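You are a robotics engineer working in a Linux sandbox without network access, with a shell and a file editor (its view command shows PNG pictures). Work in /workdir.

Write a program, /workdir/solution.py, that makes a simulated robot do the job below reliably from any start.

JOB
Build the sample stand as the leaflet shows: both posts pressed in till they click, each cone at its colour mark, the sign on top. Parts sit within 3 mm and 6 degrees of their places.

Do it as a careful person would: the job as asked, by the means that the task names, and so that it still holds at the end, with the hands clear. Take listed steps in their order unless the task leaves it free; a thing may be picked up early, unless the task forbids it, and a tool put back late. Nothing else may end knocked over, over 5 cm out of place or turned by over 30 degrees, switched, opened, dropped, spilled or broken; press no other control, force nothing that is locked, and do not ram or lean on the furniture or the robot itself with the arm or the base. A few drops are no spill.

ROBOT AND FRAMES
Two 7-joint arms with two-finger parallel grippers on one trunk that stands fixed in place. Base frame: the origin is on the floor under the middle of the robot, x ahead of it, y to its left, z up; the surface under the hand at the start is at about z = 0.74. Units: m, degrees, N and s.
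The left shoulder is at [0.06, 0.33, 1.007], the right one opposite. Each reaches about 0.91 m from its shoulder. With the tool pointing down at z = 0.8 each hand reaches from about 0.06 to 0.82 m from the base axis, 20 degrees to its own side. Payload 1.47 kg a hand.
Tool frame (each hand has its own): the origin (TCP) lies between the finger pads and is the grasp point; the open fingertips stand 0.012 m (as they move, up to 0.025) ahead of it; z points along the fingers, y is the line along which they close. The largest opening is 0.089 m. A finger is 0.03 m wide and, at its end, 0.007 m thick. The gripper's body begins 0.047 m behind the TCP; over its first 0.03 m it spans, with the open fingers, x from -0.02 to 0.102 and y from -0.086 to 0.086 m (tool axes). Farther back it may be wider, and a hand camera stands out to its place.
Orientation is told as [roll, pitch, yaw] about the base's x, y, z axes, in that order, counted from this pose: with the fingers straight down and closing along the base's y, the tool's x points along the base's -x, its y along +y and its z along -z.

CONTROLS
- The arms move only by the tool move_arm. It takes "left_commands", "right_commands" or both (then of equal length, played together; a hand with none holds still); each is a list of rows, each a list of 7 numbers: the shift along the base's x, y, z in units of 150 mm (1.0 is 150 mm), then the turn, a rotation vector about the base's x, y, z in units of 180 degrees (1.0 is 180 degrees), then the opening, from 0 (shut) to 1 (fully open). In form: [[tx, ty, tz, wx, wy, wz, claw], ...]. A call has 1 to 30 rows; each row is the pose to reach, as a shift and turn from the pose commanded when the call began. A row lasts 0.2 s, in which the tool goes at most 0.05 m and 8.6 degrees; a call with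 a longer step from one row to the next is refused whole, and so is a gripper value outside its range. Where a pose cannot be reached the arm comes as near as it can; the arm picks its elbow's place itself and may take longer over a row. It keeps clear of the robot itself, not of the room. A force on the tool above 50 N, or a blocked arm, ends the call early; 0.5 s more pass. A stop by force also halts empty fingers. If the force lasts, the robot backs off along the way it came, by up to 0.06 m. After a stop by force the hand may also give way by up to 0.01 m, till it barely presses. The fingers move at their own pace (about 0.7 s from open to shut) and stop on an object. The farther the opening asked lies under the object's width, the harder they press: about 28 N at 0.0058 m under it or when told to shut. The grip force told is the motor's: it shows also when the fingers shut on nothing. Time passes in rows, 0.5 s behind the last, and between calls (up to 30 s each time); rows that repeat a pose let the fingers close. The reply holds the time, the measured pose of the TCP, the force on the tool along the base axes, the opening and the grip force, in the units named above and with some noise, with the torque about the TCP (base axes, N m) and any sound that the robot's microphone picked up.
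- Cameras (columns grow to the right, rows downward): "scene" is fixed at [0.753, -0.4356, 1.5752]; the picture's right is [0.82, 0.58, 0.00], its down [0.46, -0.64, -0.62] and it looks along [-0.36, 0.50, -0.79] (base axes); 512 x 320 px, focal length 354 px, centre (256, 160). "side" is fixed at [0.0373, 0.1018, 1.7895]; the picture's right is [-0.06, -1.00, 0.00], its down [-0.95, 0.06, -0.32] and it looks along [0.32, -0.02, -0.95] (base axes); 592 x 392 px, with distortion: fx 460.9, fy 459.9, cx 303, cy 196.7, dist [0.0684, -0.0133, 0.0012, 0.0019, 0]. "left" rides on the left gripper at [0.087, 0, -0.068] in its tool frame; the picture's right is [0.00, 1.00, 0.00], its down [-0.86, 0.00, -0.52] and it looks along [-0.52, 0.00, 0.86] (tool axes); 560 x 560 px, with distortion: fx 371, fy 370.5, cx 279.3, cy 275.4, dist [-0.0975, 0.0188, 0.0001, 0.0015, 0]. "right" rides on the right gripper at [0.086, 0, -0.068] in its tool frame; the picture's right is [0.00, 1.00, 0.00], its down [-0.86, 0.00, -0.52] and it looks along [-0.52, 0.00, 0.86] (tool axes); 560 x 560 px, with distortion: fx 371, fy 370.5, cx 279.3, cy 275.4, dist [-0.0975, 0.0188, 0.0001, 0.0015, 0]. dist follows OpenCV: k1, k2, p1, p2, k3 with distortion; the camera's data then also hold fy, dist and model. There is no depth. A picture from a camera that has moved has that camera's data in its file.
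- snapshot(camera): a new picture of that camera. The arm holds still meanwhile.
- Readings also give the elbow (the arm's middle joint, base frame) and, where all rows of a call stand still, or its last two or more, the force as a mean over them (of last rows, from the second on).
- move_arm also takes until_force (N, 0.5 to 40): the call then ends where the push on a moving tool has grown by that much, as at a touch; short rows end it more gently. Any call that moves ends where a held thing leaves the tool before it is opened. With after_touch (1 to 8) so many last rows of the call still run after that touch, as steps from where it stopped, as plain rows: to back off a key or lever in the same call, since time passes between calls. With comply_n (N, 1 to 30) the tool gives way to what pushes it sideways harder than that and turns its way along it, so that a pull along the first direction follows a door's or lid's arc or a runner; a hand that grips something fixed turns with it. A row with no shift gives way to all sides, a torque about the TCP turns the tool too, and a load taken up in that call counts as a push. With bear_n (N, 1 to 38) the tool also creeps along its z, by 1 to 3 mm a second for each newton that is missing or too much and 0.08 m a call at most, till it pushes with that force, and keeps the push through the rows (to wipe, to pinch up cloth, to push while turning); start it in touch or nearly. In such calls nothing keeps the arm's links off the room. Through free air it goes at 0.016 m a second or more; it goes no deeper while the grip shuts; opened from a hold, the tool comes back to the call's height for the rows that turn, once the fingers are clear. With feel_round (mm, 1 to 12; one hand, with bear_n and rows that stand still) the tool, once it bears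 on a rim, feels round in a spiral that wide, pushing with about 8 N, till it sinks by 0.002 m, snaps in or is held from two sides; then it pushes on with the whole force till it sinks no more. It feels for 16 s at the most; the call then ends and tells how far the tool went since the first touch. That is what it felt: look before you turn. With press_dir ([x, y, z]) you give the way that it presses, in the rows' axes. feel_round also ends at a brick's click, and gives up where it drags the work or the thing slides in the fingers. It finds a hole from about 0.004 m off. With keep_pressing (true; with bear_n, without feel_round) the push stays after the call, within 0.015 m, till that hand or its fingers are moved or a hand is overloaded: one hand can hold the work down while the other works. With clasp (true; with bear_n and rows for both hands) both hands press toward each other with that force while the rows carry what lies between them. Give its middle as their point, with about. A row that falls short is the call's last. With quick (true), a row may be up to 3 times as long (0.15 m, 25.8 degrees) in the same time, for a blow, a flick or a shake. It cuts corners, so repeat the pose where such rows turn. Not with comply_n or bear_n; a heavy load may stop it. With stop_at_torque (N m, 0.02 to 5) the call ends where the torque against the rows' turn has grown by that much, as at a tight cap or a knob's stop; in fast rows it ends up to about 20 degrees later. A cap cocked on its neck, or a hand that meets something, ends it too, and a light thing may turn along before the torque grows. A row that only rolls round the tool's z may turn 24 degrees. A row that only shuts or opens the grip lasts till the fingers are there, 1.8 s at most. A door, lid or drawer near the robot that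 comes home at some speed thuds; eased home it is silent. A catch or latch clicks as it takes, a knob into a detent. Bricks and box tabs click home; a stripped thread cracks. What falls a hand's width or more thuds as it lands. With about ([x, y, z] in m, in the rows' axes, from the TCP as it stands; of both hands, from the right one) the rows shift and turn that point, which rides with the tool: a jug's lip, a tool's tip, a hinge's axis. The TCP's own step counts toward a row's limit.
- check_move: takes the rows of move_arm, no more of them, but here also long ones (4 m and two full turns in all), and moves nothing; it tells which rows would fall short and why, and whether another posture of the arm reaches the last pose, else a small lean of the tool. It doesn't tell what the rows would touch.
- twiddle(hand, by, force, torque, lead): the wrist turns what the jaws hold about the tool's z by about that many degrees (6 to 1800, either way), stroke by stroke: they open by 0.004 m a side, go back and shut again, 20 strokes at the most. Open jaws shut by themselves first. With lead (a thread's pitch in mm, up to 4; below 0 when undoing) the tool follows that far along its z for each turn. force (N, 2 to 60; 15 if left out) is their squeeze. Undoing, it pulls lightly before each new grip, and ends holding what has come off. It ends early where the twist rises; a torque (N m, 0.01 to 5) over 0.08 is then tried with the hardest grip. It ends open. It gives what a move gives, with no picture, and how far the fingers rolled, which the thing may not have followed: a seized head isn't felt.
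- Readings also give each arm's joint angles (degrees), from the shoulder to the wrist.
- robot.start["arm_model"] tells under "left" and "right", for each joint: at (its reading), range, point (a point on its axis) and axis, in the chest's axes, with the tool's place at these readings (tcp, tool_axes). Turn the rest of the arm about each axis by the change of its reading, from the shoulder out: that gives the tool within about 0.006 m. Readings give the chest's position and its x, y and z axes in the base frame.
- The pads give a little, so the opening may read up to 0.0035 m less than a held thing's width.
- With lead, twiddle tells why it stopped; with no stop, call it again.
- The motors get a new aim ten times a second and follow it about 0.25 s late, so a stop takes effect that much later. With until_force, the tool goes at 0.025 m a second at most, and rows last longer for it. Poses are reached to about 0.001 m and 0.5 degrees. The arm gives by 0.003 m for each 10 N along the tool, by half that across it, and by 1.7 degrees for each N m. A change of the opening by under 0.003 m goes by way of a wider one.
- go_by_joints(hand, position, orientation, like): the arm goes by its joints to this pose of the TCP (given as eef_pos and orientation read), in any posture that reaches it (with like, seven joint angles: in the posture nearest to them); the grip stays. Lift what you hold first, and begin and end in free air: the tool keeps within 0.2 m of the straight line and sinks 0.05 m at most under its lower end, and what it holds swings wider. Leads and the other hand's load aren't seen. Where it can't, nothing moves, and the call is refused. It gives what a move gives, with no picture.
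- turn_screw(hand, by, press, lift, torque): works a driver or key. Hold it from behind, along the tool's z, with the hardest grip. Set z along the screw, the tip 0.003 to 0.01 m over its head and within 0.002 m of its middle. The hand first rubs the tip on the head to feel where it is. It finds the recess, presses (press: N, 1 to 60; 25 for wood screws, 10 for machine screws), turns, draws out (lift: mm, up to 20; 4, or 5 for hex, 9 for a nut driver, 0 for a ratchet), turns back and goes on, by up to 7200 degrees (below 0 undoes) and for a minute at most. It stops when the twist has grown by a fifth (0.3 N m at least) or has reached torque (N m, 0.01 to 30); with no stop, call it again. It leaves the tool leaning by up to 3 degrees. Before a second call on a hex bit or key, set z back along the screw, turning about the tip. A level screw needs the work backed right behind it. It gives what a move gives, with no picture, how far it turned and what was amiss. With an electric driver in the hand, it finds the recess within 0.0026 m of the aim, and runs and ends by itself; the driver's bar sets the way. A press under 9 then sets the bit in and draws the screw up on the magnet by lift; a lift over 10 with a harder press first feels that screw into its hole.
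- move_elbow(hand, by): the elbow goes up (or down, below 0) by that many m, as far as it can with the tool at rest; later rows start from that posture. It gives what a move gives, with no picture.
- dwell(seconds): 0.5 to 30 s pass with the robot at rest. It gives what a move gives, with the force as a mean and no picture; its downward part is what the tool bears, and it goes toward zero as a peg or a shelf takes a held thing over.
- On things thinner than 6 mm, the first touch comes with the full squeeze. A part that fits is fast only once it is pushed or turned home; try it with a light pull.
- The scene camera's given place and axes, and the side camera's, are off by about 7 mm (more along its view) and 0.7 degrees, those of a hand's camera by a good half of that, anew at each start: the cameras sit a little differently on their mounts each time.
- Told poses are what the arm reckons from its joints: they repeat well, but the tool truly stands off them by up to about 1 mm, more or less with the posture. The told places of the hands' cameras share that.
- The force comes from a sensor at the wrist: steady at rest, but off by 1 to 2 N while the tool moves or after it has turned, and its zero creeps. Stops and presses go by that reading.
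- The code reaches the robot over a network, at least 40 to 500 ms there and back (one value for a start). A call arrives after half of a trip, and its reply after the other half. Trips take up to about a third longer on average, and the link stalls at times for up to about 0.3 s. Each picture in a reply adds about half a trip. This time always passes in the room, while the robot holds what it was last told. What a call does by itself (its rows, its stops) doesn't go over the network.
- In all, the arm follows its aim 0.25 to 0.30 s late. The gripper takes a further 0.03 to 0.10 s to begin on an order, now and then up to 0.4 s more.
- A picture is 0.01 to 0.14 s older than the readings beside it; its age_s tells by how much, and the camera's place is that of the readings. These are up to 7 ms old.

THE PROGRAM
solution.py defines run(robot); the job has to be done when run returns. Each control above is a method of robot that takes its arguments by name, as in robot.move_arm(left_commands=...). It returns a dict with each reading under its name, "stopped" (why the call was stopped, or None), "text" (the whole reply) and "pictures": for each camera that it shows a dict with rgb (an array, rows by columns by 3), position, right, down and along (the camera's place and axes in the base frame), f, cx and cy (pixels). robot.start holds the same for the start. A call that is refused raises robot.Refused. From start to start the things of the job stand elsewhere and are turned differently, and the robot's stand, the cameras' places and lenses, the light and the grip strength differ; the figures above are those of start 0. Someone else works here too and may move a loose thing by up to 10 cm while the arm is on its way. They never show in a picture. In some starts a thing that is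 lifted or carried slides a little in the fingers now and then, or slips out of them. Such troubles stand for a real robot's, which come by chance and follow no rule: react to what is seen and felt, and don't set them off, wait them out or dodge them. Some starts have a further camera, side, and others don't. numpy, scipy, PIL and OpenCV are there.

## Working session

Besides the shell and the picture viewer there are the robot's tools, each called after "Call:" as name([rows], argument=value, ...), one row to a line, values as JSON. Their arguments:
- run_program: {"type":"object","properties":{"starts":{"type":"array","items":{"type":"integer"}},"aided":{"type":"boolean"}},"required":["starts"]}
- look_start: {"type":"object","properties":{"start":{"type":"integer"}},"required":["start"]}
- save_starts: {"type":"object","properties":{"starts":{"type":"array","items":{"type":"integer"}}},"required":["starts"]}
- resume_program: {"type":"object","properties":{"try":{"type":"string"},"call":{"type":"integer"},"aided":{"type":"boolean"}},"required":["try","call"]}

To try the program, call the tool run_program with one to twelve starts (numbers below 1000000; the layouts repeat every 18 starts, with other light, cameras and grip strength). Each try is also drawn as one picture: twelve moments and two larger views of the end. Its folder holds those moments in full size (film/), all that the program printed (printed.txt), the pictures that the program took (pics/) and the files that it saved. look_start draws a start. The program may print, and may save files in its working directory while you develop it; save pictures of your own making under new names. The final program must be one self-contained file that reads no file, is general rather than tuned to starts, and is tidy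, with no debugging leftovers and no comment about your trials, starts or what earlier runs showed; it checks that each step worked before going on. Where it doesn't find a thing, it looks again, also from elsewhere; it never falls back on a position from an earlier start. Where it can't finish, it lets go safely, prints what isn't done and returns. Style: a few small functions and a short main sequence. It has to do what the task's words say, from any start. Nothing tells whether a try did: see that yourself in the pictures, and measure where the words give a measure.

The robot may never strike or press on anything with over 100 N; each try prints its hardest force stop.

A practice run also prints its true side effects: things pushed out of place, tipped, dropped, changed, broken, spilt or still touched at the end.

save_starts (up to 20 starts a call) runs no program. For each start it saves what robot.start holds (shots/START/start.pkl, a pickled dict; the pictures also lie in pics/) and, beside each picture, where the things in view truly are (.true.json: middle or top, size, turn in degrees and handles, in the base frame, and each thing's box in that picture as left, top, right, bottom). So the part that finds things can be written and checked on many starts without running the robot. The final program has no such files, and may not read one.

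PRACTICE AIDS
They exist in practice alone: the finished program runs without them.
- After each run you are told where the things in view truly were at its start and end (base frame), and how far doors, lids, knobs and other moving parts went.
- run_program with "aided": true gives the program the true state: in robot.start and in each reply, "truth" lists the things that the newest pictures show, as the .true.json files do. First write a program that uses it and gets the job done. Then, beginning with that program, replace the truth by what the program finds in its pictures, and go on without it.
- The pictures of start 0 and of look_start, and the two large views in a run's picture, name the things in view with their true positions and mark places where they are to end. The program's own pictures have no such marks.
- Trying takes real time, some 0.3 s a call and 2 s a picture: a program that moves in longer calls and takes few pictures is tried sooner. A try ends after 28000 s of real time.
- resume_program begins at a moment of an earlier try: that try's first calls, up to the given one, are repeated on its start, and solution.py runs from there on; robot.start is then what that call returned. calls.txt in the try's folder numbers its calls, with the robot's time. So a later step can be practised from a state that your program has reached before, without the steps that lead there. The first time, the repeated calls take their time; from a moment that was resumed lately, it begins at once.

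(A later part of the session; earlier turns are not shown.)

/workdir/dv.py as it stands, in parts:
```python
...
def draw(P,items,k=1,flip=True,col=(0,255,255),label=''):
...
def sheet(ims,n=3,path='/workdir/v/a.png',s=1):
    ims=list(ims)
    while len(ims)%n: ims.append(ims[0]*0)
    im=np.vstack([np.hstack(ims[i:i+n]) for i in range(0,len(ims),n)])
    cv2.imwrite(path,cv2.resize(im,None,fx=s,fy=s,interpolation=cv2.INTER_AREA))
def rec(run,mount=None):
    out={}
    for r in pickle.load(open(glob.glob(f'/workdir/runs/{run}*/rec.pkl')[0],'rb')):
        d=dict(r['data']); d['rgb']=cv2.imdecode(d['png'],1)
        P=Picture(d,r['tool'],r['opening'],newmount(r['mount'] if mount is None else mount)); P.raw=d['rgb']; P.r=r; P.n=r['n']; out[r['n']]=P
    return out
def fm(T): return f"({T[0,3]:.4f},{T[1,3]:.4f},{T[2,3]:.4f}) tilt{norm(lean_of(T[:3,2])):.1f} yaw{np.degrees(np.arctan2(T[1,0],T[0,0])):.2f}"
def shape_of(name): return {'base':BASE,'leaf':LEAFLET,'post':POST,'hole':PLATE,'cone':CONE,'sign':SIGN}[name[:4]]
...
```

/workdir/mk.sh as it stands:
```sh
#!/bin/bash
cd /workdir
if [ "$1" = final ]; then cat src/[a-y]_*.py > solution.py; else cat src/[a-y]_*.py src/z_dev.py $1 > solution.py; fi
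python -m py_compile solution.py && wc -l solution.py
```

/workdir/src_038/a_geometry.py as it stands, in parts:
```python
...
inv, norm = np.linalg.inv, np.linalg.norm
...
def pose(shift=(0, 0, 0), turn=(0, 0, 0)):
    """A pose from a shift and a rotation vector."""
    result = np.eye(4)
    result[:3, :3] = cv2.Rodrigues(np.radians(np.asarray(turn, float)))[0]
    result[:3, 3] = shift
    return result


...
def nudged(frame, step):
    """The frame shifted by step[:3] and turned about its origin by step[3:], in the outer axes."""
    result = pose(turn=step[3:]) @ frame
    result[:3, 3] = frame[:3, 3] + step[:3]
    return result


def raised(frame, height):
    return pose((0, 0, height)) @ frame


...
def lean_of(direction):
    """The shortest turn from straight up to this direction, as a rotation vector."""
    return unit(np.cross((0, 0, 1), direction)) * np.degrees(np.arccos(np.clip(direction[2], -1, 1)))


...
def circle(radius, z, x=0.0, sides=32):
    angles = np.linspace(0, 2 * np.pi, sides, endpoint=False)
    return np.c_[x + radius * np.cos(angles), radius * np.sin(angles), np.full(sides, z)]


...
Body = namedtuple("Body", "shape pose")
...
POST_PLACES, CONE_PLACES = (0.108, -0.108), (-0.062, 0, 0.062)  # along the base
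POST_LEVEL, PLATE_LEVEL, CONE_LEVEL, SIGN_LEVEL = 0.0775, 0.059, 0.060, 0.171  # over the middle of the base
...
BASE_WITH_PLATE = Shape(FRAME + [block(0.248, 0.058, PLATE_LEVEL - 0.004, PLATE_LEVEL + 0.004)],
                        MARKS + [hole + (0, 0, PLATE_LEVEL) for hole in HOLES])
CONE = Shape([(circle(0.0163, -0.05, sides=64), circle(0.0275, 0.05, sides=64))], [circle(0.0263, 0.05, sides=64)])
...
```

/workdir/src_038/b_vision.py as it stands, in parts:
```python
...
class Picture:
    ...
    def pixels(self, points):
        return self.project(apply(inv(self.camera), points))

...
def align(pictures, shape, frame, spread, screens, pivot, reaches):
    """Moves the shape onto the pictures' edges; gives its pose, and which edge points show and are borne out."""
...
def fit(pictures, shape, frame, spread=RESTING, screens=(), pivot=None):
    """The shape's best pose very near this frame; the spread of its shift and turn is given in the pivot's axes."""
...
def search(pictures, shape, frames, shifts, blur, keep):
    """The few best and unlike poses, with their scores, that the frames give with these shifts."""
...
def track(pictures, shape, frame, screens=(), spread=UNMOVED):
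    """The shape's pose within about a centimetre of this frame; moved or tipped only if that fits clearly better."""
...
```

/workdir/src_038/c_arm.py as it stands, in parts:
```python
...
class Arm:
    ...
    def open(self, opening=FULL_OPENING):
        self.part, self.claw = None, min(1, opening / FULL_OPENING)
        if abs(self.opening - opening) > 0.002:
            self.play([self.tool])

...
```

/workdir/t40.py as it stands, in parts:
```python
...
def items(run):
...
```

```bash
cd /workdir && cat > t62.py <<'E'
from dv import *
R=rec('038_start47'); ims=[]
for n in (94,97,122):
    P=R[n]; kn={a:T for a,T,_ in P.r['known']}
    base=Body(BASE_WITH_PLATE,kn['base']); others=[base]+[Body(shape_of(a),T) for a,T in kn.items() if a in('cone 1','cone 2','sign')]
    seat=track([P],BASE_WITH_PLATE,kn['base'],others[1:]).pose@pose((0.062,0,CONE_LEVEL))
    print(n,'seat',fm(seat))
    best=[]
    for dx in (-0.003,0,0.003):
      for tx in (-4,0,4):
        for ty in (-4,0,4):
            s=fit([P],CONE,nudged(seat,(dx,0,0,tx,ty,0)),(0.003,0.003,0.0007,2,2,1),others)
            best.append((round(s.share,3),((s.pose-seat)[:3,3]*1e3).round(1).tolist(),lean_of(s.pose[:3,2]).round(1).tolist(),s.pose))
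    best.sort(key=lambda b:-b[0])
    for b in best[:5]: print('  ',b[:3])
    im=draw(P,[(CONE,seat)],3,label=str(n)); c=P.pixels(seat[:3,3][None])[0]*3; c=np.array(im.shape[1::-1])-c
    x,y=np.int32(c); ims.append(np.pad(im,((300,300),(300,300),(0,0)))[y+50:y+550,x+50:x+550])
sheet(ims,3)
E
python t62.py
```

```text
94 seat (0.4341,-0.0927,0.8230) tilt0.0 yaw-90.02
   (np.float64(0.904), [3.7, -1.7, -0.0], [-3.0, -3.2, 0.0])
   (np.float64(0.841), [4.7, 0.1, 0.1], [-0.6, -3.8, 0.0])
   (np.float64(0.829), [1.5, -1.5, -0.0], [-3.0, 0.2, 0.0])
   (np.float64(0.823), [1.9, -1.5, -0.1], [-3.0, -0.1, 0.0])
   (np.float64(0.793), [-0.5, 0.4, 0.1], [-0.4, 1.0, 0.0])
97 seat (0.4344,-0.0926,0.8230) tilt0.0 yaw-90.02
   (np.float64(0.834), [4.7, 0.1, 0.1], [-0.5, -3.9, 0.0])
   (np.float64(0.825), [2.0, -1.5, -0.1], [-2.8, -0.2, 0.0])
   (np.float64(0.812), [4.4, -1.8, 0.1], [-3.1, -3.6, 0.0])
   (np.float64(0.812), [2.7, -0.5, 0.0], [-0.8, -0.7, 0.0])
   (np.float64(0.796), [1.4, -1.4, 0.0], [-2.8, 0.2, 0.0])
122 seat (0.4342,-0.0925,0.8229) tilt0.0 yaw-89.98
   (np.float64(0.791), [2.4, -1.7, -0.0], [-2.6, -0.4, 0.0])
   (np.float64(0.787), [0.1, 0.2, 0.0], [0.3, 0.7, -0.0])
   (np.float64(0.774), [-1.0, 0.2, 0.0], [0.3, 1.7, -0.0])
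   (np.float64(0.757), [4.2, -0.5, 0.0], [-0.3, -3.1, 0.0])
   (np.float64(0.746), [2.3, -1.0, -0.0], [-0.7, -0.1, 0.0])
```

View /workdir/v/a.png

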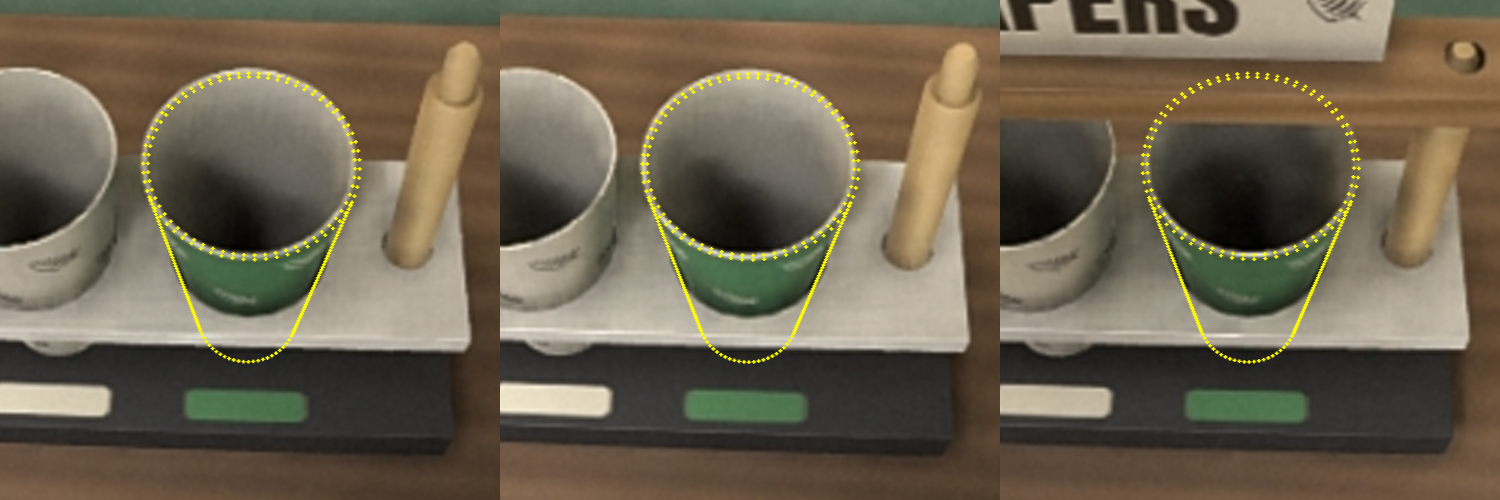

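```bash
cd /workdir && nproc && cat > t63.py <<'E'
from dv import *
import re
from multiprocessing import Pool
def job(run):
    try: R=rec(run)
    except Exception as e: return []
    out=[]; n=None; name=None
    for line in open(f'runs/{run}/log.txt'):
        m=re.search(r'picture (\d+)',line)
        if m: n=int(m[1])
        m=re.search(r'accept -> (cone \d) \(',line)
        if m: last=m[1]
        m=re.search(r'is_seated -> True',line)
        if 'is_centred' in line:
            P=R[n]; kn={a:T for a,T,_ in P.r['known']}
            # the cone nearest to the tool's y
            k=int(np.argmin([abs((kn['base']@pose((x,0,0)))[1,3]-(P.tool@pose((-0.06,0,0)))[1,3]) for x in CONE_PLACES])); name=f'cone {k+1}'
            others=[Body(shape_of(a),T) for a,T in kn.items() if a[:4] in('cone','sign') and a!=name]
            seat=track([P],BASE_WITH_PLATE,kn['base'],others).pose@pose((CONE_PLACES[k],0,CONE_LEVEL))
            others=[Body(BASE_WITH_PLATE,kn['base'])]+others
            res=[]
            for lean in [np.zeros(3),*circle(3.5,0,sides=8)]:
                st=pose(seat[:3,3]+(0,0,0.045))@pose(turn=lean)@pose((0,0,-0.045))
                s=fit([P],CONE,st,(0.003,0.003,0.0007,2,2,1),others)
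                res.append((s.share,((s.pose-seat)[:3,3]*1e3),norm(lean_of(s.pose[:3,2]))))
            out.append((run,n,name,'sign' in [a for a,T,s in P.r['known'] if s],res))
    return out
if __name__=='__main__':
    runs=[os.path.basename(d) for d in sorted(glob.glob('runs/03[58]_*'))]
    with Pool(2) as p: out=sum(p.map(job,runs),[])
    pickle.dump(out,open('cc.pkl','wb'))
    print(len(out))
    for run,n,name,sg,res in out:
        b=max(res,key=lambda r:r[0]); f=res[0]
        if norm(b[1])>1.8 or norm(f[1])>1.8: print(run,n,name,sg,f'first {f[0]:.2f} {f[1].round(1)} {f[2]:.1f} | best {b[0]:.2f} {b[1].round(1)} {b[2]:.1f}')
E
time python t63.py
```

```text
2
188
035_start34 121 cone 3 False first 0.65 [ 0.4 -1.1  0. ] 0.9 | best 0.73 [ 2.8 -2.6  0.1] 2.4
035_start34 139 cone 1 False first 0.70 [ 0.3 -0.3  0. ] 0.6 | best 0.78 [1.6 1.4 0.1] 3.1
035_start34 146 cone 3 False first 0.71 [ 0.3 -1.7 -0. ] 0.7 | best 0.78 [-0.7 -2.4  0.1] 3.0
035_start34 147 cone 1 False first 0.76 [ 0.3 -0.3 -0. ] 0.7 | best 0.77 [2.6 0.9 0.1] 2.8
035_start34 148 cone 2 False first 0.73 [ 0.   0.2 -0.1] 0.4 | best 0.74 [ 2.8 -0.4  0. ] 2.5
035_start34 167 cone 3 True first 0.61 [ 0.6 -1.1  0. ] 0.8 | best 0.71 [-2.1 -1.2  0.1] 4.1
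035_start34 168 cone 1 True first 0.63 [ 0.7 -0.5 -0. ] 0.4 | best 0.71 [1.9 2.  0.1] 3.1
035_start35 62 cone 1 False first 0.72 [-0.1 -0.9 -0.1] 0.8 | best 0.77 [ 3.  -1.1  0.1] 2.9
035_start35 68 cone 2 False first 0.66 [-0.1 -0.5 -0.1] 0.5 | best 0.69 [-1.9 -0.4  0.1] 3.2
035_start35 74 cone 3 False first 0.76 [-0.5  0.5 -0.1] 0.9 | best 0.80 [ 2.1 -1.8  0.1] 3.2
035_start35 77 cone 3 False first 0.75 [-0.5  0.6 -0.1] 0.9 | best 0.76 [2.2 1.6 0.1] 2.4
035_start35 92 cone 1 True first 0.67 [ 0.3 -0.8 -0. ] 0.8 | best 0.78 [ 2.3 -1.9  0.1] 2.3
035_start35 93 cone 2 True first 0.67 [1.1 0.2 0. ] 0.6 | best 0.69 [ 3.4 -1.9  0.1] 3.0
035_start35 94 cone 3 True first 0.67 [-0.1  0.7 -0. ] 0.7 | best 0.75 [ 1.2 -1.9  0.1] 3.0
035_start36 73 cone 1 False first 0.75 [ 0.7 -0.8 -0.1] 0.4 | best 0.77 [ 1.6 -1.6  0. ] 1.8
035_start36 117 cone 3 False first 0.89 [ 1.2  1.5 -0. ] 0.3 | best 0.89 [ 1.2  1.5 -0. ] 0.3
035_start36 118 cone 1 False first 0.77 [ 0.7 -0.6 -0.1] 0.3 | best 0.79 [ 2.4 -0.9  0.1] 1.7
035_start36 125 cone 3 False first 0.84 [-0.2  0.8 -0.1] 0.6 | best 0.84 [2.2 2.6 0. ] 2.5
035_start36 148 cone 1 True first 0.75 [ 1.1 -0.4 -0. ] 0.1 | best 0.80 [ 1.9 -0.7  0.1] 1.0
035_start36 150 cone 3 True first 0.82 [0.4 1.2 0. ] 0.1 | best 0.82 [2.5 2.8 0.1] 2.7
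035_start37 70 cone 1 False first 0.84 [ 0.8 -0.2 -0. ] 0.6 | best 0.85 [ 3.5 -0.4  0.1] 2.6
035_start37 71 cone 2 False first 0.86 [ 1.2 -1.2  0. ] 0.8 | best 0.90 [ 1.  -2.3  0.1] 1.8
035_start37 87 cone 1 True first 0.78 [ 1.1 -0.  -0. ] 0.6 | best 0.80 [2.5 0.7 0.1] 2.1
035_start37 88 cone 2 True first 0.82 [ 1.1 -1.1 -0. ] 0.7 | best 0.88 [ 0.8 -2.2  0.1] 1.9
035_start39 43 cone 3 False first 0.78 [ 0.1  0.7 -0.1] 0.5 | best 0.83 [0.4 2.  0.1] 2.8
035_start39 67 cone 3 False first 0.79 [ 0.3  1.  -0.1] 0.3 | best 0.82 [3.  0.3 0.1] 2.9
035_start39 68 cone 1 False first 0.68 [-0.5 -0.9 -0.1] 0.9 | best 0.76 [-1.9  0.1  0. ] 3.6
035_start39 69 cone 2 False first 0.68 [ 1.8 -0.1  0.1] 0.4 | best 0.70 [2.9 1.7 0.1] 2.5
035_start39 88 cone 3 True first 0.76 [ 0.8  1.1 -0. ] 0.2 | best 0.78 [3.4 0.2 0.1] 2.8
035_start39 90 cone 2 True first 0.65 [ 1.1 -0.5  0. ] 0.7 | best 0.74 [3.7 1.7 0.1] 3.6
035_start41 84 cone 2 False first 0.75 [ 1.4 -1.4  0. ] 0.6 | best 0.75 [ 1.4 -1.4  0. ] 0.6
035_start41 97 cone 3 False first 0.79 [1.  0.3 0.1] 0.6 | best 0.82 [-1.7 -0.9  0. ] 3.4
035_start41 99 cone 2 False first 0.79 [ 1.4 -1.5  0. ] 0.4 | best 0.79 [ 1.4 -1.5  0. ] 0.4
035_start41 105 cone 3 False first 0.83 [0.7 0.3 0. ] 0.4 | best 0.86 [2.5 0.3 0. ] 2.7
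035_start41 122 cone 3 True first 0.72 [0.6 0.4 0. ] 0.4 | best 0.77 [-1.9 -0.5  0.1] 3.3
035_start42 53 cone 1 False first 0.73 [ 0.6  0.8 -0. ] 0.1 | best 0.78 [2.2 1.5 0.1] 2.4
035_start42 64 cone 3 False first 0.79 [ 0.8  0.3 -0. ] 0.5 | best 0.84 [2.8 0.2 0. ] 2.7
035_start42 65 cone 1 False first 0.81 [0.9 0.8 0. ] 0.4 | best 0.82 [ 2.3 -0.2  0.1] 2.7
035_start42 67 cone 3 False first 0.79 [ 0.9  0.4 -0. ] 0.4 | best 0.86 [2.8 0.3 0. ] 2.7
035_start42 84 cone 3 True first 0.69 [ 0.2  0.1 -0. ] 0.3 | best 0.75 [2.6 0.8 0.1] 2.3
035_start43 81 cone 2 False first 0.62 [ 0.9  1.6 -0. ] 0.6 | best 0.62 [ 0.9  1.6 -0. ] 0.6
035_start43 93 cone 3 False first 0.64 [-0.5 -0.  -0. ] 1.0 | best 0.67 [-2.1  0.1  0.1] 3.5
035_start43 94 cone 1 False first 0.65 [-0.6  0.4 -0. ] 0.6 | best 0.69 [-2.4 -0.6  0.1] 3.6
035_start43 95 cone 2 False first 0.71 [0.9 1.1 0. ] 0.5 | best 0.71 [1.8 2.5 0.1] 2.8
035_start43 96 cone 3 False first 0.65 [-0.4  0.  -0.1] 1.0 | best 0.70 [-2.2  0.1  0.1] 3.6
035_start43 111 cone 1 True first 0.65 [-0.4  0.6  0. ] 0.6 | best 0.69 [-2.3 -0.5  0.1] 2.9
035_start43 112 cone 2 True first 0.63 [1.6 0.8 0. ] 0.9 | best 0.66 [ 3.9 -1.3  0.1] 3.5
035_start43 113 cone 3 True first 0.66 [-0.3  0.1  0. ] 0.9 | best 0.69 [-1.9  1.1  0.1] 3.5
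035_start44 48 cone 1 False first 0.69 [-0.2 -0.8 -0.1] 0.6 | best 0.72 [-0.1 -1.9  0.2] 2.4
038_start46 61 cone 1 False first 0.65 [ 0.8 -1.1 -0.1] 0.8 | best 0.81 [ 2.7 -2.4  0.1] 2.2
038_start46 74 cone 1 False first 0.78 [ 0.6 -1.  -0.1] 1.0 | best 0.85 [ 3.2 -1.8  0.1] 2.3
038_start46 81 cone 3 False first 0.81 [1.4 0.1 0.1] 0.4 | best 0.83 [ 2.9 -0.1  0.1] 2.5
038_start46 93 cone 1 True first 0.73 [ 0.3 -1.3  0. ] 0.8 | best 0.79 [ 1.6 -1.8  0.1] 1.9
038_start46 94 cone 2 True first 0.82 [ 1.4 -0.1 -0. ] 0.8 | best 0.83 [ 2.2 -0.4  0.1] 1.7
038_start46 95 cone 3 True first 0.77 [ 1.1  0.3 -0. ] 0.2 | best 0.77 [3.2 0.5 0.1] 2.2
038_start47 94 cone 3 False first 0.74 [1.1 1.  0. ] 0.7 | best 0.87 [ 2.7 -1.3  0.1] 3.1
038_start47 95 cone 1 False first 0.78 [-0.1  0.6 -0.1] 0.6 | best 0.78 [-2.   0.2  0.1] 3.5
038_start47 97 cone 3 False first 0.76 [1.2 0.8 0.1] 0.1 | best 0.85 [ 2.7 -1.3  0.1] 3.0
038_start47 122 cone 3 True first 0.78 [0.2 0.2 0. ] 0.7 | best 0.82 [ 2.7 -1.5  0.1] 2.5
038_start48 46 cone 1 False first 0.72 [ 0.5 -1.  -0. ] 0.6 | best 0.81 [ 1.9 -2.1  0. ] 2.0
038_start48 78 cone 3 False first 0.83 [ 0.9 -0.2 -0. ] 0.6 | best 0.87 [ 2.8 -1.5  0.1] 2.5
038_start48 79 cone 1 False first 0.75 [ 0.3 -0.7 -0. ] 0.7 | best 0.76 [ 0.3 -2.6  0.1] 2.3
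038_start48 80 cone 2 False first 0.79 [ 0.4 -1.6 -0. ] 0.1 | best 0.80 [ 1.  -3.4  0.1] 2.2
038_start48 101 cone 1 True first 0.70 [ 0.8 -1.  -0. ] 0.2 | best 0.74 [ 2.4 -2.   0.1] 2.2
038_start48 103 cone 3 True first 0.74 [ 1.2 -0.   0. ] 0.4 | best 0.77 [2.5 0.4 0.1] 1.5
038_start49 110 cone 3 False first 0.48 [-0.2 -0.4 -0. ] 0.8 | best 0.66 [-0.2 -2.7  0.1] 3.1
038_start49 113 cone 3 False first 0.54 [-0.1 -1.   0. ] 0.4 | best 0.61 [-1.5 -2.1  0.1] 3.1
038_start49 133 cone 2 True first 0.79 [0.9 1.4 0. ] 0.5 | best 0.83 [2.9 1.9 0.1] 2.7
038_start49 134 cone 3 True first 0.67 [ 0.1  0.4 -0. ] 0.5 | best 0.75 [-3.4 -0.   0.1] 3.7
038_start50 72 cone 1 False first 0.79 [ 0.1 -0.8 -0. ] 0.5 | best 0.82 [ 1.5 -1.8  0.1] 2.1
038_start51 68 cone 1 False first 0.72 [-0.4 -0.4 -0.1] 0.5 | best 0.76 [ 0.5 -2.3  0.1] 2.9
038_start51 85 cone 2 False first 0.83 [ 0.5 -0.2 -0. ] 0.1 | best 0.88 [2.4 0.7 0.1] 2.4
038_start51 92 cone 1 False first 0.78 [-0.6 -0.1 -0.1] 0.8 | best 0.81 [ 1.9 -2.   0. ] 2.7
038_start51 109 cone 1 True first 0.72 [ 0.  -0.2 -0. ] 0.5 | best 0.78 [2.9 1.3 0.1] 3.5
038_start51 111 cone 3 True first 0.67 [ 0.9 -0.8 -0. ] 0.3 | best 0.77 [-0.6 -2.1  0.1] 2.9
038_start52 74 cone 3 False first 0.70 [ 0.2 -0.9 -0. ] 0.8 | best 0.72 [ 2.4 -2.1  0.1] 2.7
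038_start52 75 cone 1 False first 0.71 [-0.1 -1.1 -0. ] 0.9 | best 0.72 [ 2.  -2.4  0.1] 2.8
038_start52 84 cone 3 True first 0.54 [ 0.4 -0.7  0. ] 0.8 | best 0.66 [-1.2 -1.7  0.1] 3.5
038_start52 85 cone 1 True first 0.59 [ 0.  -1.2  0. ] 0.7 | best 0.70 [-1.8  0.2  0.1] 3.9
038_start52 86 cone 2 True first 0.63 [1.2 0.4 0. ] 0.5 | best 0.67 [4.1 0.1 0.1] 2.8
038_start53 50 cone 1 False first 0.76 [-0.2  0.2 -0.1] 0.4 | best 0.81 [2.5 0.8 0.1] 3.0
038_start53 69 cone 3 False first 0.74 [-0.   0.3  0. ] 0.1 | best 0.77 [1.7 1.6 0.1] 2.9
038_start53 70 cone 1 False first 0.83 [ 0.2 -0.1 -0. ] 0.3 | best 0.83 [2.3 0.  0. ] 2.8
038_start53 72 cone 3 False first 0.76 [-0.  -0.1  0. ] 0.4 | best 0.76 [-2.5  0.2  0.1] 3.2
038_start53 87 cone 1 True first 0.69 [ 0.4  0.1 -0. ] 0.2 | best 0.75 [2.6 0.4 0.1] 2.2
038_start53 89 cone 3 True first 0.61 [-0.1  0.4  0. ] 0.2 | best 0.69 [ 0.9 -2.5  0.1] 3.4
038_start54 78 cone 3 False first 0.78 [-0.4  0.3 -0. ] 0.3 | best 0.84 [1.7 2.8 0.1] 3.1
038_start54 80 cone 2 False first 0.75 [ 0.1 -0.4 -0. ] 0.3 | best 0.78 [-0.8 -3.   0.1] 3.1
038_start54 81 cone 3 False first 0.79 [-0.5  0.3 -0. ] 0.2 | best 0.84 [1.7 2.5 0.1] 3.0
038_start54 89 cone 1 True first 0.76 [1.  0.1 0. ] 0.4 | best 0.82 [ 1.7 -0.8  0.1] 1.2
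038_start54 90 cone 2 True first 0.74 [ 0.3 -0.1  0. ] 0.4 | best 0.74 [-1.4 -3.1  0.1] 3.0
038_start54 91 cone 3 True first 0.74 [ 0.1 -0.6  0. ] 0.8 | best 0.81 [ 2.6 -0.3  0.1] 3.2
038_start55 75 cone 2 False first 0.74 [ 0.2 -0.2 -0. ] 0.2 | best 0.74 [ 1.8 -0.6  0. ] 2.4
038_start55 117 cone 3 True first 0.80 [ 0.   0.1 -0. ] 0.2 | best 0.82 [2.6 0.7 0.1] 2.4
038_start56 141 cone 2 True first 0.73 [-0.1  0.1  0. ] 0.5 | best 0.75 [-0.6 -2.3  0.1] 2.6
038_start56 142 cone 3 True first 0.81 [ 0.2 -0.5 -0.1] 0.1 | best 0.83 [-0.  -2.1  0. ] 2.6
038_start57 95 cone 1 False first 0.77 [-0.4 -0.8 -0.1] 0.4 | best 0.78 [-1.8  0.3  0. ] 3.4
038_start57 101 cone 2 False first 0.79 [ 0.2  0.7 -0.1] 0.2 | best 0.80 [2.9 0.4 0. ] 2.7
038_start57 123 cone 3 True first 0.80 [ 0.2  0.1 -0. ] 0.4 | best 0.81 [2.5 0.7 0.1] 2.7
038_start57 124 cone 1 True first 0.74 [ 0.1 -0.5 -0.1] 0.3 | best 0.77 [ 1.6 -1.3  0. ] 1.9
real	0m50.509s
user	1m32.494s
sys	0m3.224s
```

```bash
cd /workdir && cat res.py; cat extra.py | head -40; cat ed.py
```

```text
"""res.py RUN CALL [extra code]: dev build that resumes with the knowledge the run had at its first picture after CALL"""
import re,subprocess
from dv import *
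run,call=sys.argv[1],int(sys.argv[2]); log=open(glob.glob(f'runs/{run}*/log.txt')[0]).read()
pics=[(int(c),int(n)) for c,n in re.findall(r'^\[(\d+) .*picture (\d+)',log,re.M)]
n=next((n for c,n in pics if c>call),pics[-1][1]); R=pickle.load(open(glob.glob(f'runs/{run}*/rec.pkl')[0],'rb')); r=R[n-1]
tints=[float(x) for x in re.findall(r'calibrate ->.*\n.*tint -> (\S+)\n.*tint -> (\S+)\n.*tint -> (\S+)',log) for x in x]
if not tints: old=open(glob.glob(f'runs/{run}*/solution.py')[0]).read(); S=eval(re.search(r'^_S = (.*)$',old,re.M)[1]); tints=S['tints']; mounts=S['mounts']
else: mounts={x['side']:x['mount'].round(7).tolist() for x in R if not np.allclose(x['mount'],np.eye(4))}
S=dict(known=[(a,T.round(7).tolist(),bool(s)) for a,T,s in r['known']],mounts=mounts,tints=tints)
open('extra.py','w').write(f'''
_S = {S!r}
_ri = _Robot.__init__
def _ri2(s, r):
    _ri(s, r); fake = dict(right=(1, 0, 0), down=(0, 1, 0), along=(0, 0, 1), position=(0, 0, 0))
    s.start = {{**r.start, "pictures": dict(left=fake, right=fake)}}
_Robot.__init__ = _ri2
def survey(cell):
    for k, arm in enumerate(cell.arms):
        arm.mount, arm.mark_tints = np.array(_S["mounts"][arm.side]), _S["tints"][3 * k:3 * k + 3]
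        arm.claw = min(1, arm.opening / FULL_OPENING)
    for name, T, seated in _S["known"]:
        for t in [cell.base, cell.leaflet, *cell.parts]:
            if t.name == name: t.pose, t.seated, t.clicked = np.array(T), seated, seated
    for t in cell.parts:
        if t.seated: cell.join(t)
    cell.boards = [Body(KIT_BOARD, cell.base.pose @ pose((0, -0.03, -0.0168)))]
    _after(cell)
    for t in cell.cones:
        if t.pose is None: t.pose = pose(t.lost_at)
def _after(cell): pass
_mount = mount
def mount(cell, part):
    if part.name in _skip: _skip.remove(part.name)
    else: _mount(cell, part)
_skip = [n for n, T, s in _S["known"] if s for _ in range(2 if n[:4] == "cone" and all(s for n, T, s in _S["known"] if n[:4] == "cone") else 1)]
'''+'\n'.join(sys.argv[3:])+'\n')
subprocess.run(['./mk.sh','extra.py']); print('picture',n,[(a,s) for a,T,s in r['known'] if s])

_S = {'known': [('base', [[0.000987, 0.9999995, 0.0, 0.435544], [-0.9999995, 0.000987, -0.0, -0.0800021], [-0.0, -0.0, 1.0, 0.762207], [0.0, 0.0, 0.0, 1.0]], False), ('leaflet', [[-0.1037597, 0.9946024, -0.0, 0.7399961], [-0.9946024, -0.1037597, 0.0, -0.0652475], [0.0, 0.0, 1.0, 0.8702846], [0.0, 0.0, 0.0, 1.0]], False), ('post 1', [[0.000987, 0.9999995, 0.0, 0.4356506], [-0.9999995, 0.000987, -0.0, -0.188002], [-0.0, -0.0, 1.0, 0.839707], [0.0, 0.0, 0.0, 1.0]], True), ('post 2', [[0.000987, 0.9999995, 0.0, 0.4354374], [-0.9999995, 0.000987, -0.0, 0.0279979], [-0.0, -0.0, 1.0, 0.839707], [0.0, 0.0, 0.0, 1.0]], True), ('hole plate', [[0.000987, 0.9999995, 0.0, 0.435544], [-0.9999995, 0.000987, -0.0, -0.0800021], [-0.0, -0.0, 1.0, 0.821207], [0.0, 0.0, 0.0, 1.0]], True), ('cone 1', [[0.0033176, -0.9995533, 0.0297031, 0.1772317], [0.1127642, 0.0298877, 0.9931722, -0.0165937], [-0.9936162, 5.45e-05, 0.112813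, 0.7536748], [0.0, 0.0, 0.0, 1.0]], False), ('cone 2', [[0.9989332, -0.0461777, 0.0, 0.3433465], [0.0461777, 0.9989332, -0.0, -0.2838961], [-0.0, 0.0, 1.0, 0.8031604], [0.0, 0.0, 0.0, 1.0]], False), ('cone 3', [[0.9971756, 0.075105, -0.0, 0.5469497], [-0.075105, 0.9971756, 0.0, -0.2643957], [0.0, -0.0, 1.0, 0.8030972], [0.0, 0.0, 0.0, 1.0]], False), ('sign', [[0.0016685, -0.9999986, -0.0, 0.28973], [0.9999986, 0.0016685, -0.0, -0.2304884], [0.0, -0.0, 1.0, 0.778613], [0.0, 0.0, 0.0, 1.0]], False)], 'mounts': {'left': [[-0.0003492, -0.8569221, -0.5154458, 0.0908913], [0.9999928, -0.002251, 0.0030646, -0.0006543], [-0.0037864, -0.515441, 0.8569167, -0.0629466], [0.0, 0.0, 0.0, 1.0]], 'right': [[0.0029167, -0.8550958, -0.5184618, 0.0832268], [0.9999605, -0.0018578, 0.0086895, 0.0028786], [-0.0083936, -0.5184667, 0.8550566, -0.0627556], [0.0, 0.0, 0.0, 1.0]]}, 'tints': [0.8, 0.06, -0.4, 0.73, 0.01, -0.42]}
_ri = _Robot.__init__
def _ri2(s, r):
    _ri(s, r); fake = dict(right=(1, 0, 0), down=(0, 1, 0), along=(0, 0, 1), position=(0, 0, 0))
    s.start = {**r.start, "pictures": dict(left=fake, right=fake)}
_Robot.__init__ = _ri2
def survey(cell):
    for k, arm in enumerate(cell.arms):
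        arm.mount, arm.mark_tints = np.array(_S["mounts"][arm.side]), _S["tints"][3 * k:3 * k + 3]
        arm.claw = min(1, arm.opening / FULL_OPENING)
    for name, T, seated in _S["known"]:
        for t in [cell.base, cell.leaflet, *cell.parts]:
            if t.name == name: t.pose, t.seated, t.clicked = np.array(T), seated, seated
    for t in cell.parts:
        if t.seated: cell.join(t)
    cell.boards = [Body(KIT_BOARD, cell.base.pose @ pose((0, -0.03, -0.0168)))]
    _after(cell)
    for t in cell.cones:
        if t.pose is None: t.pose = pose(t.lost_at)
def _after(cell): pass
_mount = mount
def mount(cell, part):
    if part.name in _skip: _skip.remove(part.name)
    else: _mount(cell, part)
_skip = [n for n, T, s in _S["known"] if s for _ in range(2 if n[:4] == "cone" and all(s for n, T, s in _S["known"] if n[:4] == "cone") else 1)]

def sub(f,a,b,n=1):
    f='/workdir/src/'+[x for x in __import__('os').listdir('/workdir/src') if x.startswith(f)][0]
    s=open(f).read(); assert s.count(a)>=1,(f,a[:60]); assert n==0 or s.count(a)==1,('many',a[:60]); open(f,'w').write(s.replace(a,b))
def redef(f,name,new):
    import re
    f='/workdir/src/'+[x for x in __import__('os').listdir('/workdir/src') if x.startswith(f)][0]
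    s=open(f).read(); m=re.search(r'^def '+name+r'\(.*?(?=^\S|\Z)',s+'',re.S|re.M) if False else None
    lines=s.split('\n'); i=[k for k,l in enumerate(lines) if l.lstrip().startswith('def '+name+'(')]; assert len(i)==1,(name,i); i=i[0]
    ind=len(lines[i])-len(lines[i].lstrip()); j=i+1
    while j<len(lines) and (not lines[j].strip() or len(lines[j])-len(lines[j].lstrip())>ind): j+=1
    while not lines[j-1].strip(): j-=1
    lines[i:j]=new.strip('\n').split('\n') if new.strip() else []
    open(f,'w').write('\n'.join(lines))
```

```bash
cd /workdir && python res.py 038_start47 472 "
def build(cell):
    arm = cell.arms[0]
    for slant, back, roll in ((0.12, 0.04, 40), (0.16, 0.03, 40), (0.2, 0.03, 35), (0.15, 0.06, 60)):
        for cone in cell.cones:
            view(cell, arm, cell.seat(cone)[:3, 3], roll, slant, back)
    arm = cell.arms[1]
    for slant, back, roll in ((0.12, 0.04, 40), (0.2, 0.03, 35)):
        for cone in cell.cones:
            view(cell, arm, cell.seat(cone)[:3, 3], roll, slant, back)
"
```

```text
1430 solution.py
picture 122 [('post 1', True), ('post 2', True), ('hole plate', True), ('cone 1', True), ('cone 2', True), ('sign', True)]
```

Call:
resume_program(try="038_start47", call=472)

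```text
start 47: the program ran to its end; ended at 1091 s after 41 calls; force stops 0; side effects: none; picture: runs/039_start47/film.png
truly, at the start (base frame, m): white hole plate middle [0.29, 0.11, 0.768], turned -90.0 degrees; red sample cone middle [0.471, -0.332, 0.802], turned -54.0 degrees; cream sample cone middle [0.385, -0.22, 0.802], turned -90.0 degrees; green sample cone middle [0.568, -0.25, 0.802], turned 80.0 degrees; header sign middle [0.311, -0.161, 0.778], turned -91.0 degrees; wooden post middle [0.405, 0.16, 0.835], turned -90.0 degrees; wooden post middle [0.495, 0.16, 0.835], turned -90.0 degrees; slate stand base middle [0.435, -0.03, 0.762], turned -90.0 degrees; sample kit board middle [0.405, -0.03, 0.754], turned -90.0 degrees; stand leaflet middle [0.754, -0.015, 0.873], turned -93.0 degrees
truly, at the end (base frame, m): white hole plate middle [0.435, -0.03, 0.821], turned -90.0 degrees; red sample cone middle [0.435, 0.033, 0.822], turned -164.0 degrees; cream sample cone middle [0.435, -0.03, 0.822], turned 95.0 degrees; green sample cone middle [0.438, -0.092, 0.823], turned -165.0 degrees; header sign middle [0.435, -0.031, 0.933], turned 90.0 degrees; wooden post middle [0.435, 0.078, 0.84], turned -105.0 degrees; wooden post middle [0.435, -0.138, 0.84], turned -166.0 degrees; blue tape gun middle [0.399, 0.579, 0.769], turned 10.0 degrees; address label middle [0.58, 0.715, 0.815], turned -90.0 degrees
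The stand is built.
calls 41 pictures 18 clock 1091.2 cpu 2
```

```bash
cd /workdir && cat > t64.py <<'E'
from dv import *
R=rec('039_start47'); ims=[]
for n,P in R.items():
    kn={a:T for a,T,_ in P.r['known']}; k=(n-1)%3; name=f'cone {k+1}'
    others=[Body(shape_of(a),T) for a,T in kn.items() if a[:4] in('cone','sign') and a!=name]
    b=track([P],BASE_WITH_PLATE,kn['base'],others); seat=b.pose@pose((CONE_PLACES[k],0,CONE_LEVEL))
    others=[Body(BASE_WITH_PLATE,b.pose)]+others; res=[]
    for lean in [np.zeros(3),*circle(3.5,0,sides=4)]:
        st=pose(seat[:3,3]+(0,0,0.045))@pose(turn=lean)@pose((0,0,-0.045))
        s=fit([P],CONE,st,(0.003,0.003,0.0007,2,2,1),others)
        res.append((s.share,((s.pose-seat)[:3,3]*1e3),norm(lean_of(s.pose[:3,2]))))
    bb=max(res,key=lambda r:r[0]); f=res[0]
    print(n,name,f'base {b.share:.2f} first {f[0]:.2f} {f[1].round(1)} {f[2]:.1f} | best {bb[0]:.2f} {bb[1].round(1)} {bb[2]:.1f}', P.camera[:3,3].round(2))
    if k==2:
        im=draw(P,[(CONE,seat)],3,label=str(n)); c=P.pixels(seat[:3,3][None])[0]*3; c=np.array(im.shape[1::-1])-c
        x,y=np.int32(c); ims.append(np.pad(im,((300,300),(300,300),(0,0)))[y+80:y+520,x+0:x+500])
sheet(ims,3)
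E
python t64.py
```

```text
1 cone 1 base 0.85 first 0.91 [ 0.8 -0.1 -0. ] 0.2 | best 0.91 [ 0.8 -0.1 -0. ] 0.2 [0.2  0.12 1.07]
2 cone 2 base 0.81 first 0.82 [ 0.4 -0.2 -0. ] 0.0 | best 0.82 [ 0.4 -0.2 -0. ] 0.0 [0.21 0.08 1.07]
3 cone 3 base 0.86 first 0.77 [ 1.4 -0.2  0.1] 0.6 | best 0.86 [ 3.4 -0.6  0. ] 3.4 [0.22 0.03 1.07]
4 cone 1 base 0.82 first 0.83 [ 0.5  0.3 -0.1] 0.2 | best 0.85 [-0.6  0.9  0.1] 1.6 [0.18 0.14 1.07]
5 cone 2 base 0.84 first 0.80 [ 0.2 -0.2 -0. ] 0.5 | best 0.80 [ 0.2 -0.2 -0. ] 0.5 [0.19 0.11 1.07]
6 cone 3 base 0.83 first 0.82 [2.2 0.2 0.1] 1.1 | best 0.82 [2.2 0.2 0.1] 1.1 [0.2  0.06 1.07]
7 cone 1 base 0.80 first 0.88 [-0.6  0.6 -0.1] 0.9 | best 0.88 [-0.6  0.6 -0.1] 0.9 [0.15 0.18 1.07]
8 cone 2 base 0.80 first 0.88 [-0.1 -0.  -0.1] 0.4 | best 0.88 [-0.1 -0.  -0.1] 0.4 [0.16 0.14 1.07]
9 cone 3 base 0.86 first 0.79 [2.  0.7 0.1] 1.6 | best 0.82 [2.8 0.  0. ] 3.3 [0.18 0.1  1.07]
10 cone 1 base 0.86 first 0.88 [ 0.6  0.1 -0. ] 0.1 | best 0.88 [ 0.6  0.1 -0. ] 0.1 [0.17 0.09 1.08]
11 cone 2 base 0.84 first 0.75 [ 0.3 -0.2 -0. ] 0.2 | best 0.77 [-0.7  0.5  0.1] 1.4 [0.17 0.05 1.08]
12 cone 3 base 0.85 first 0.86 [2.1 0.5 0.1] 1.0 | best 0.87 [ 3.3 -0.2  0. ] 3.4 [0.18 0.01 1.08]
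13 cone 1 base 0.84 first 0.86 [0.3 0.2 0. ] 0.2 | best 0.88 [ 2.   1.1 -0. ] 2.5 [ 0.21 -0.07  1.07]
14 cone 2 base 0.85 first 0.86 [ 0.5 -0.4 -0. ] 0.1 | best 0.87 [1.4 0.3 0. ] 1.2 [ 0.2  -0.11  1.08]
15 cone 3 base 0.84 first 0.80 [1.7 0.1 0.1] 0.5 | best 0.83 [3.6 0.2 0. ] 3.4 [ 0.19 -0.15  1.08]
16 cone 1 base 0.84 first 0.88 [ 0.1 -0.1 -0. ] 0.4 | best 0.88 [ 0.1 -0.1 -0. ] 0.4 [ 0.16 -0.14  1.07]
17 cone 2 base 0.82 first 0.85 [ 0.3 -0.4 -0. ] 0.1 | best 0.87 [-0.8 -1.1  0.1] 1.5 [ 0.15 -0.17  1.07]
18 cone 3 base 0.82 first 0.76 [ 1.8 -0.6  0.1] 0.8 | best 0.80 [2.9 0.  0. ] 3.2 [ 0.14 -0.2   1.07]
```

View /workdir/v/a.png

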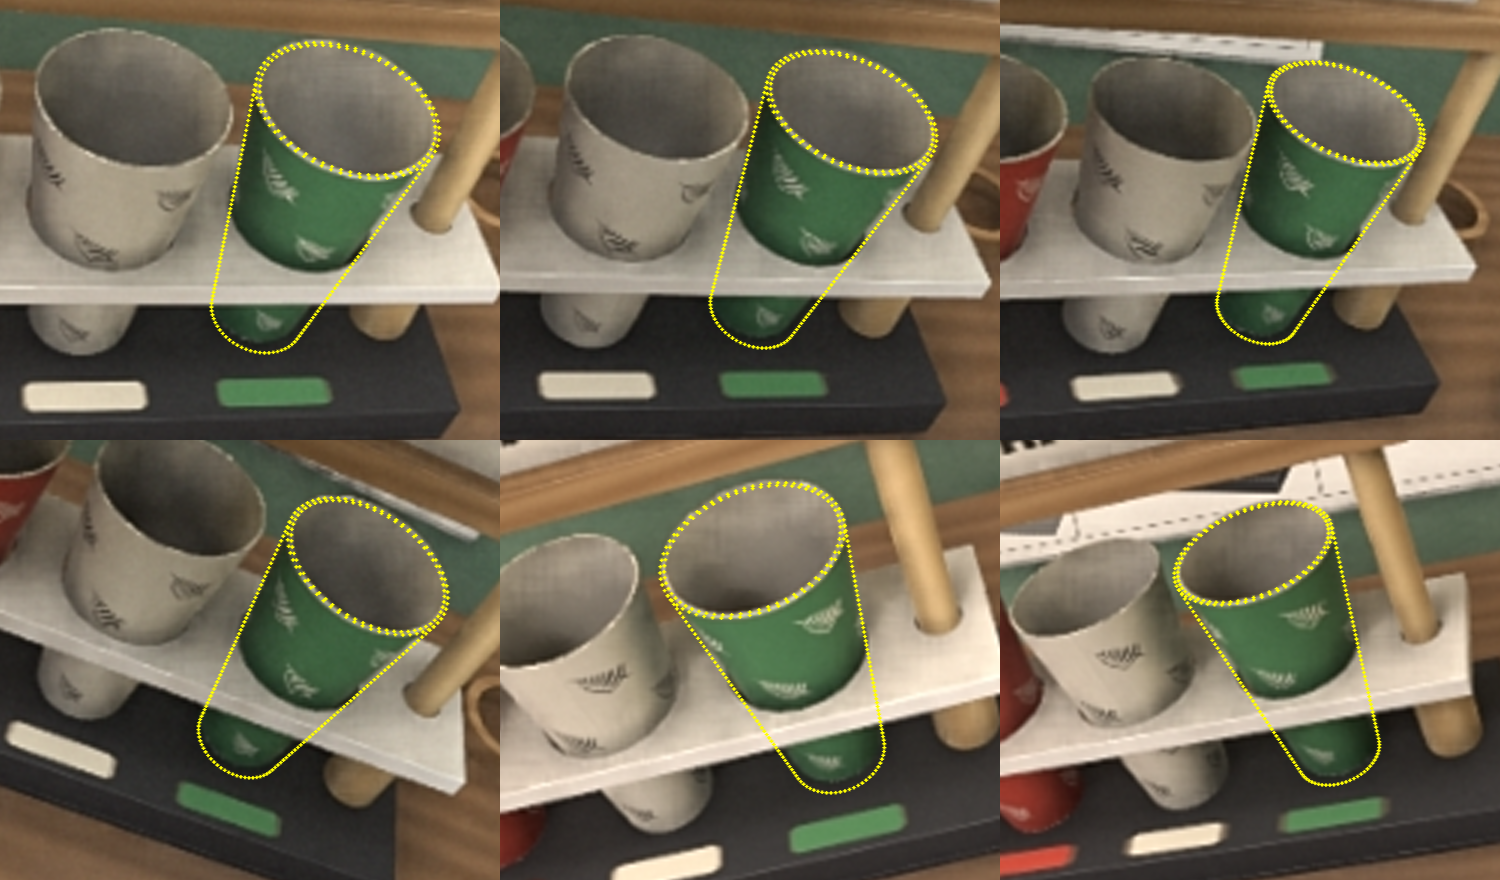

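```bash
cd /workdir && cat > t65.py <<'E'
from dv import *
R=rec('039_start47')
for n,P in sorted(R.items(),key=lambda e:((e[0]-1)%3,e[0])):
    kn={a:T for a,T,_ in P.r['known']}; k=(n-1)%3; name=f'cone {k+1}'
    others=[Body(shape_of(a),T) for a,T in kn.items() if a[:4] in('cone','sign') and a!=name]
    b=track([P],BASE_WITH_PLATE,kn['base'],others); seat=b.pose@pose((CONE_PLACES[k],0,CONE_LEVEL))
    others=[Body(BASE_WITH_PLATE,b.pose)]+others; out=[]
    sp=(0.005,0.005,0.0007,5,5,1)
    for piv,reaches in ((seat,(6,4,3,2,2)),(raised(seat,0.045),(6,4,3,2,2)),(seat,(10,8,6,4,3,2,2)),(seat,(8,8,6,6,4,3,2))):
        f=align([P],CONE,seat,sp,others,pose(piv[:3,3]),reaches)[0]
        out.append(f'{((f-seat)[:2,3]*1e3).round(1)} {norm(lean_of(f[:3,2])):.1f}'.ljust(18))
    print(f'{n:2}',name,*out)
E
python t65.py
```

```text
 1 cone 1 [ 1.  -0.2] 0.3    [ 1.  -0.3] 0.4    [ 1.  -0.2] 0.3    [ 0.9 -0.2] 0.3   
 4 cone 1 [0.4 0.3] 0.6      [0.4 0.3] 0.5      [0.4 0.3] 0.5      [0.4 0.3] 0.6     
 7 cone 1 [-0.7  0.5] 1.3    [-0.7  0.6] 1.2    [-0.7  0.5] 1.3    [-0.7  0.6] 1.2   
10 cone 1 [0.6 0.1] 0.6      [0.6 0.1] 0.5      [0.5 0.1] 0.6      [0.5 0.1] 0.6     
13 cone 1 [1.  0.7] 0.9      [1.2 0.8] 1.1      [1.  0.7] 0.9      [1.1 0.7] 1.1     
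16 cone 1 [ 0.2 -0. ] 0.5    [ 0.2 -0. ] 0.5    [ 0.2 -0. ] 0.6    [ 0.2 -0. ] 0.6   
 2 cone 2 [ 0.3 -0.2] 0.2    [ 0.4 -0.2] 0.1    [ 0.4 -0.2] 0.2    [ 0.3 -0.1] 0.4   
 5 cone 2 [ 0.1 -0.2] 0.7    [ 0.1 -0.2] 0.7    [ 0.1 -0.2] 0.7    [ 0.1 -0.1] 0.7   
 8 cone 2 [-0.3  0.2] 0.9    [-0.4  0.3] 1.0    [-0.3  0.2] 0.9    [-0.4  0.2] 0.9   
11 cone 2 [ 0.3 -0.2] 0.3    [ 0.3 -0.2] 0.2    [ 0.3 -0.2] 0.3    [ 0.2 -0.2] 0.4   
14 cone 2 [ 0.5 -0.4] 0.2    [ 0.6 -0.4] 0.1    [ 0.6 -0.4] 0.6    [ 0.5 -0.4] 0.5   
17 cone 2 [ 0.3 -0.4] 0.2    [ 0.3 -0.4] 0.2    [ 0.3 -0.4] 0.2    [ 0.4 -0.4] 0.1   
 3 cone 3 [ 3.4 -0.7] 3.3    [ 3.9 -1. ] 3.8    [ 3.4 -0.6] 3.3    [ 3.6 -0.7] 3.4   
 6 cone 3 [ 3.2 -0.4] 3.1    [ 3.6 -0.7] 3.4    [ 3.2 -0.4] 3.1    [ 3.3 -0.5] 3.2   
 9 cone 3 [2.6 0.2] 3.1      [2.7 0. ] 3.2      [2.6 0.2] 3.1      [2.6 0.2] 3.1     
12 cone 3 [2.7 0.1] 1.7      [ 3. -0.] 1.8      [2.8 0.1] 1.7      [2.8 0.1] 1.7     
15 cone 3 [2.4 0.6] 1.5      [2.7 0.7] 1.8      [2.4 0.6] 1.5      [2.5 0.7] 1.6     
18 cone 3 [ 2.6 -0.1] 2.9    [ 2.8 -0. ] 3.0    [ 2.3 -0.4] 1.2    [ 2.6 -0.2] 2.8   
```

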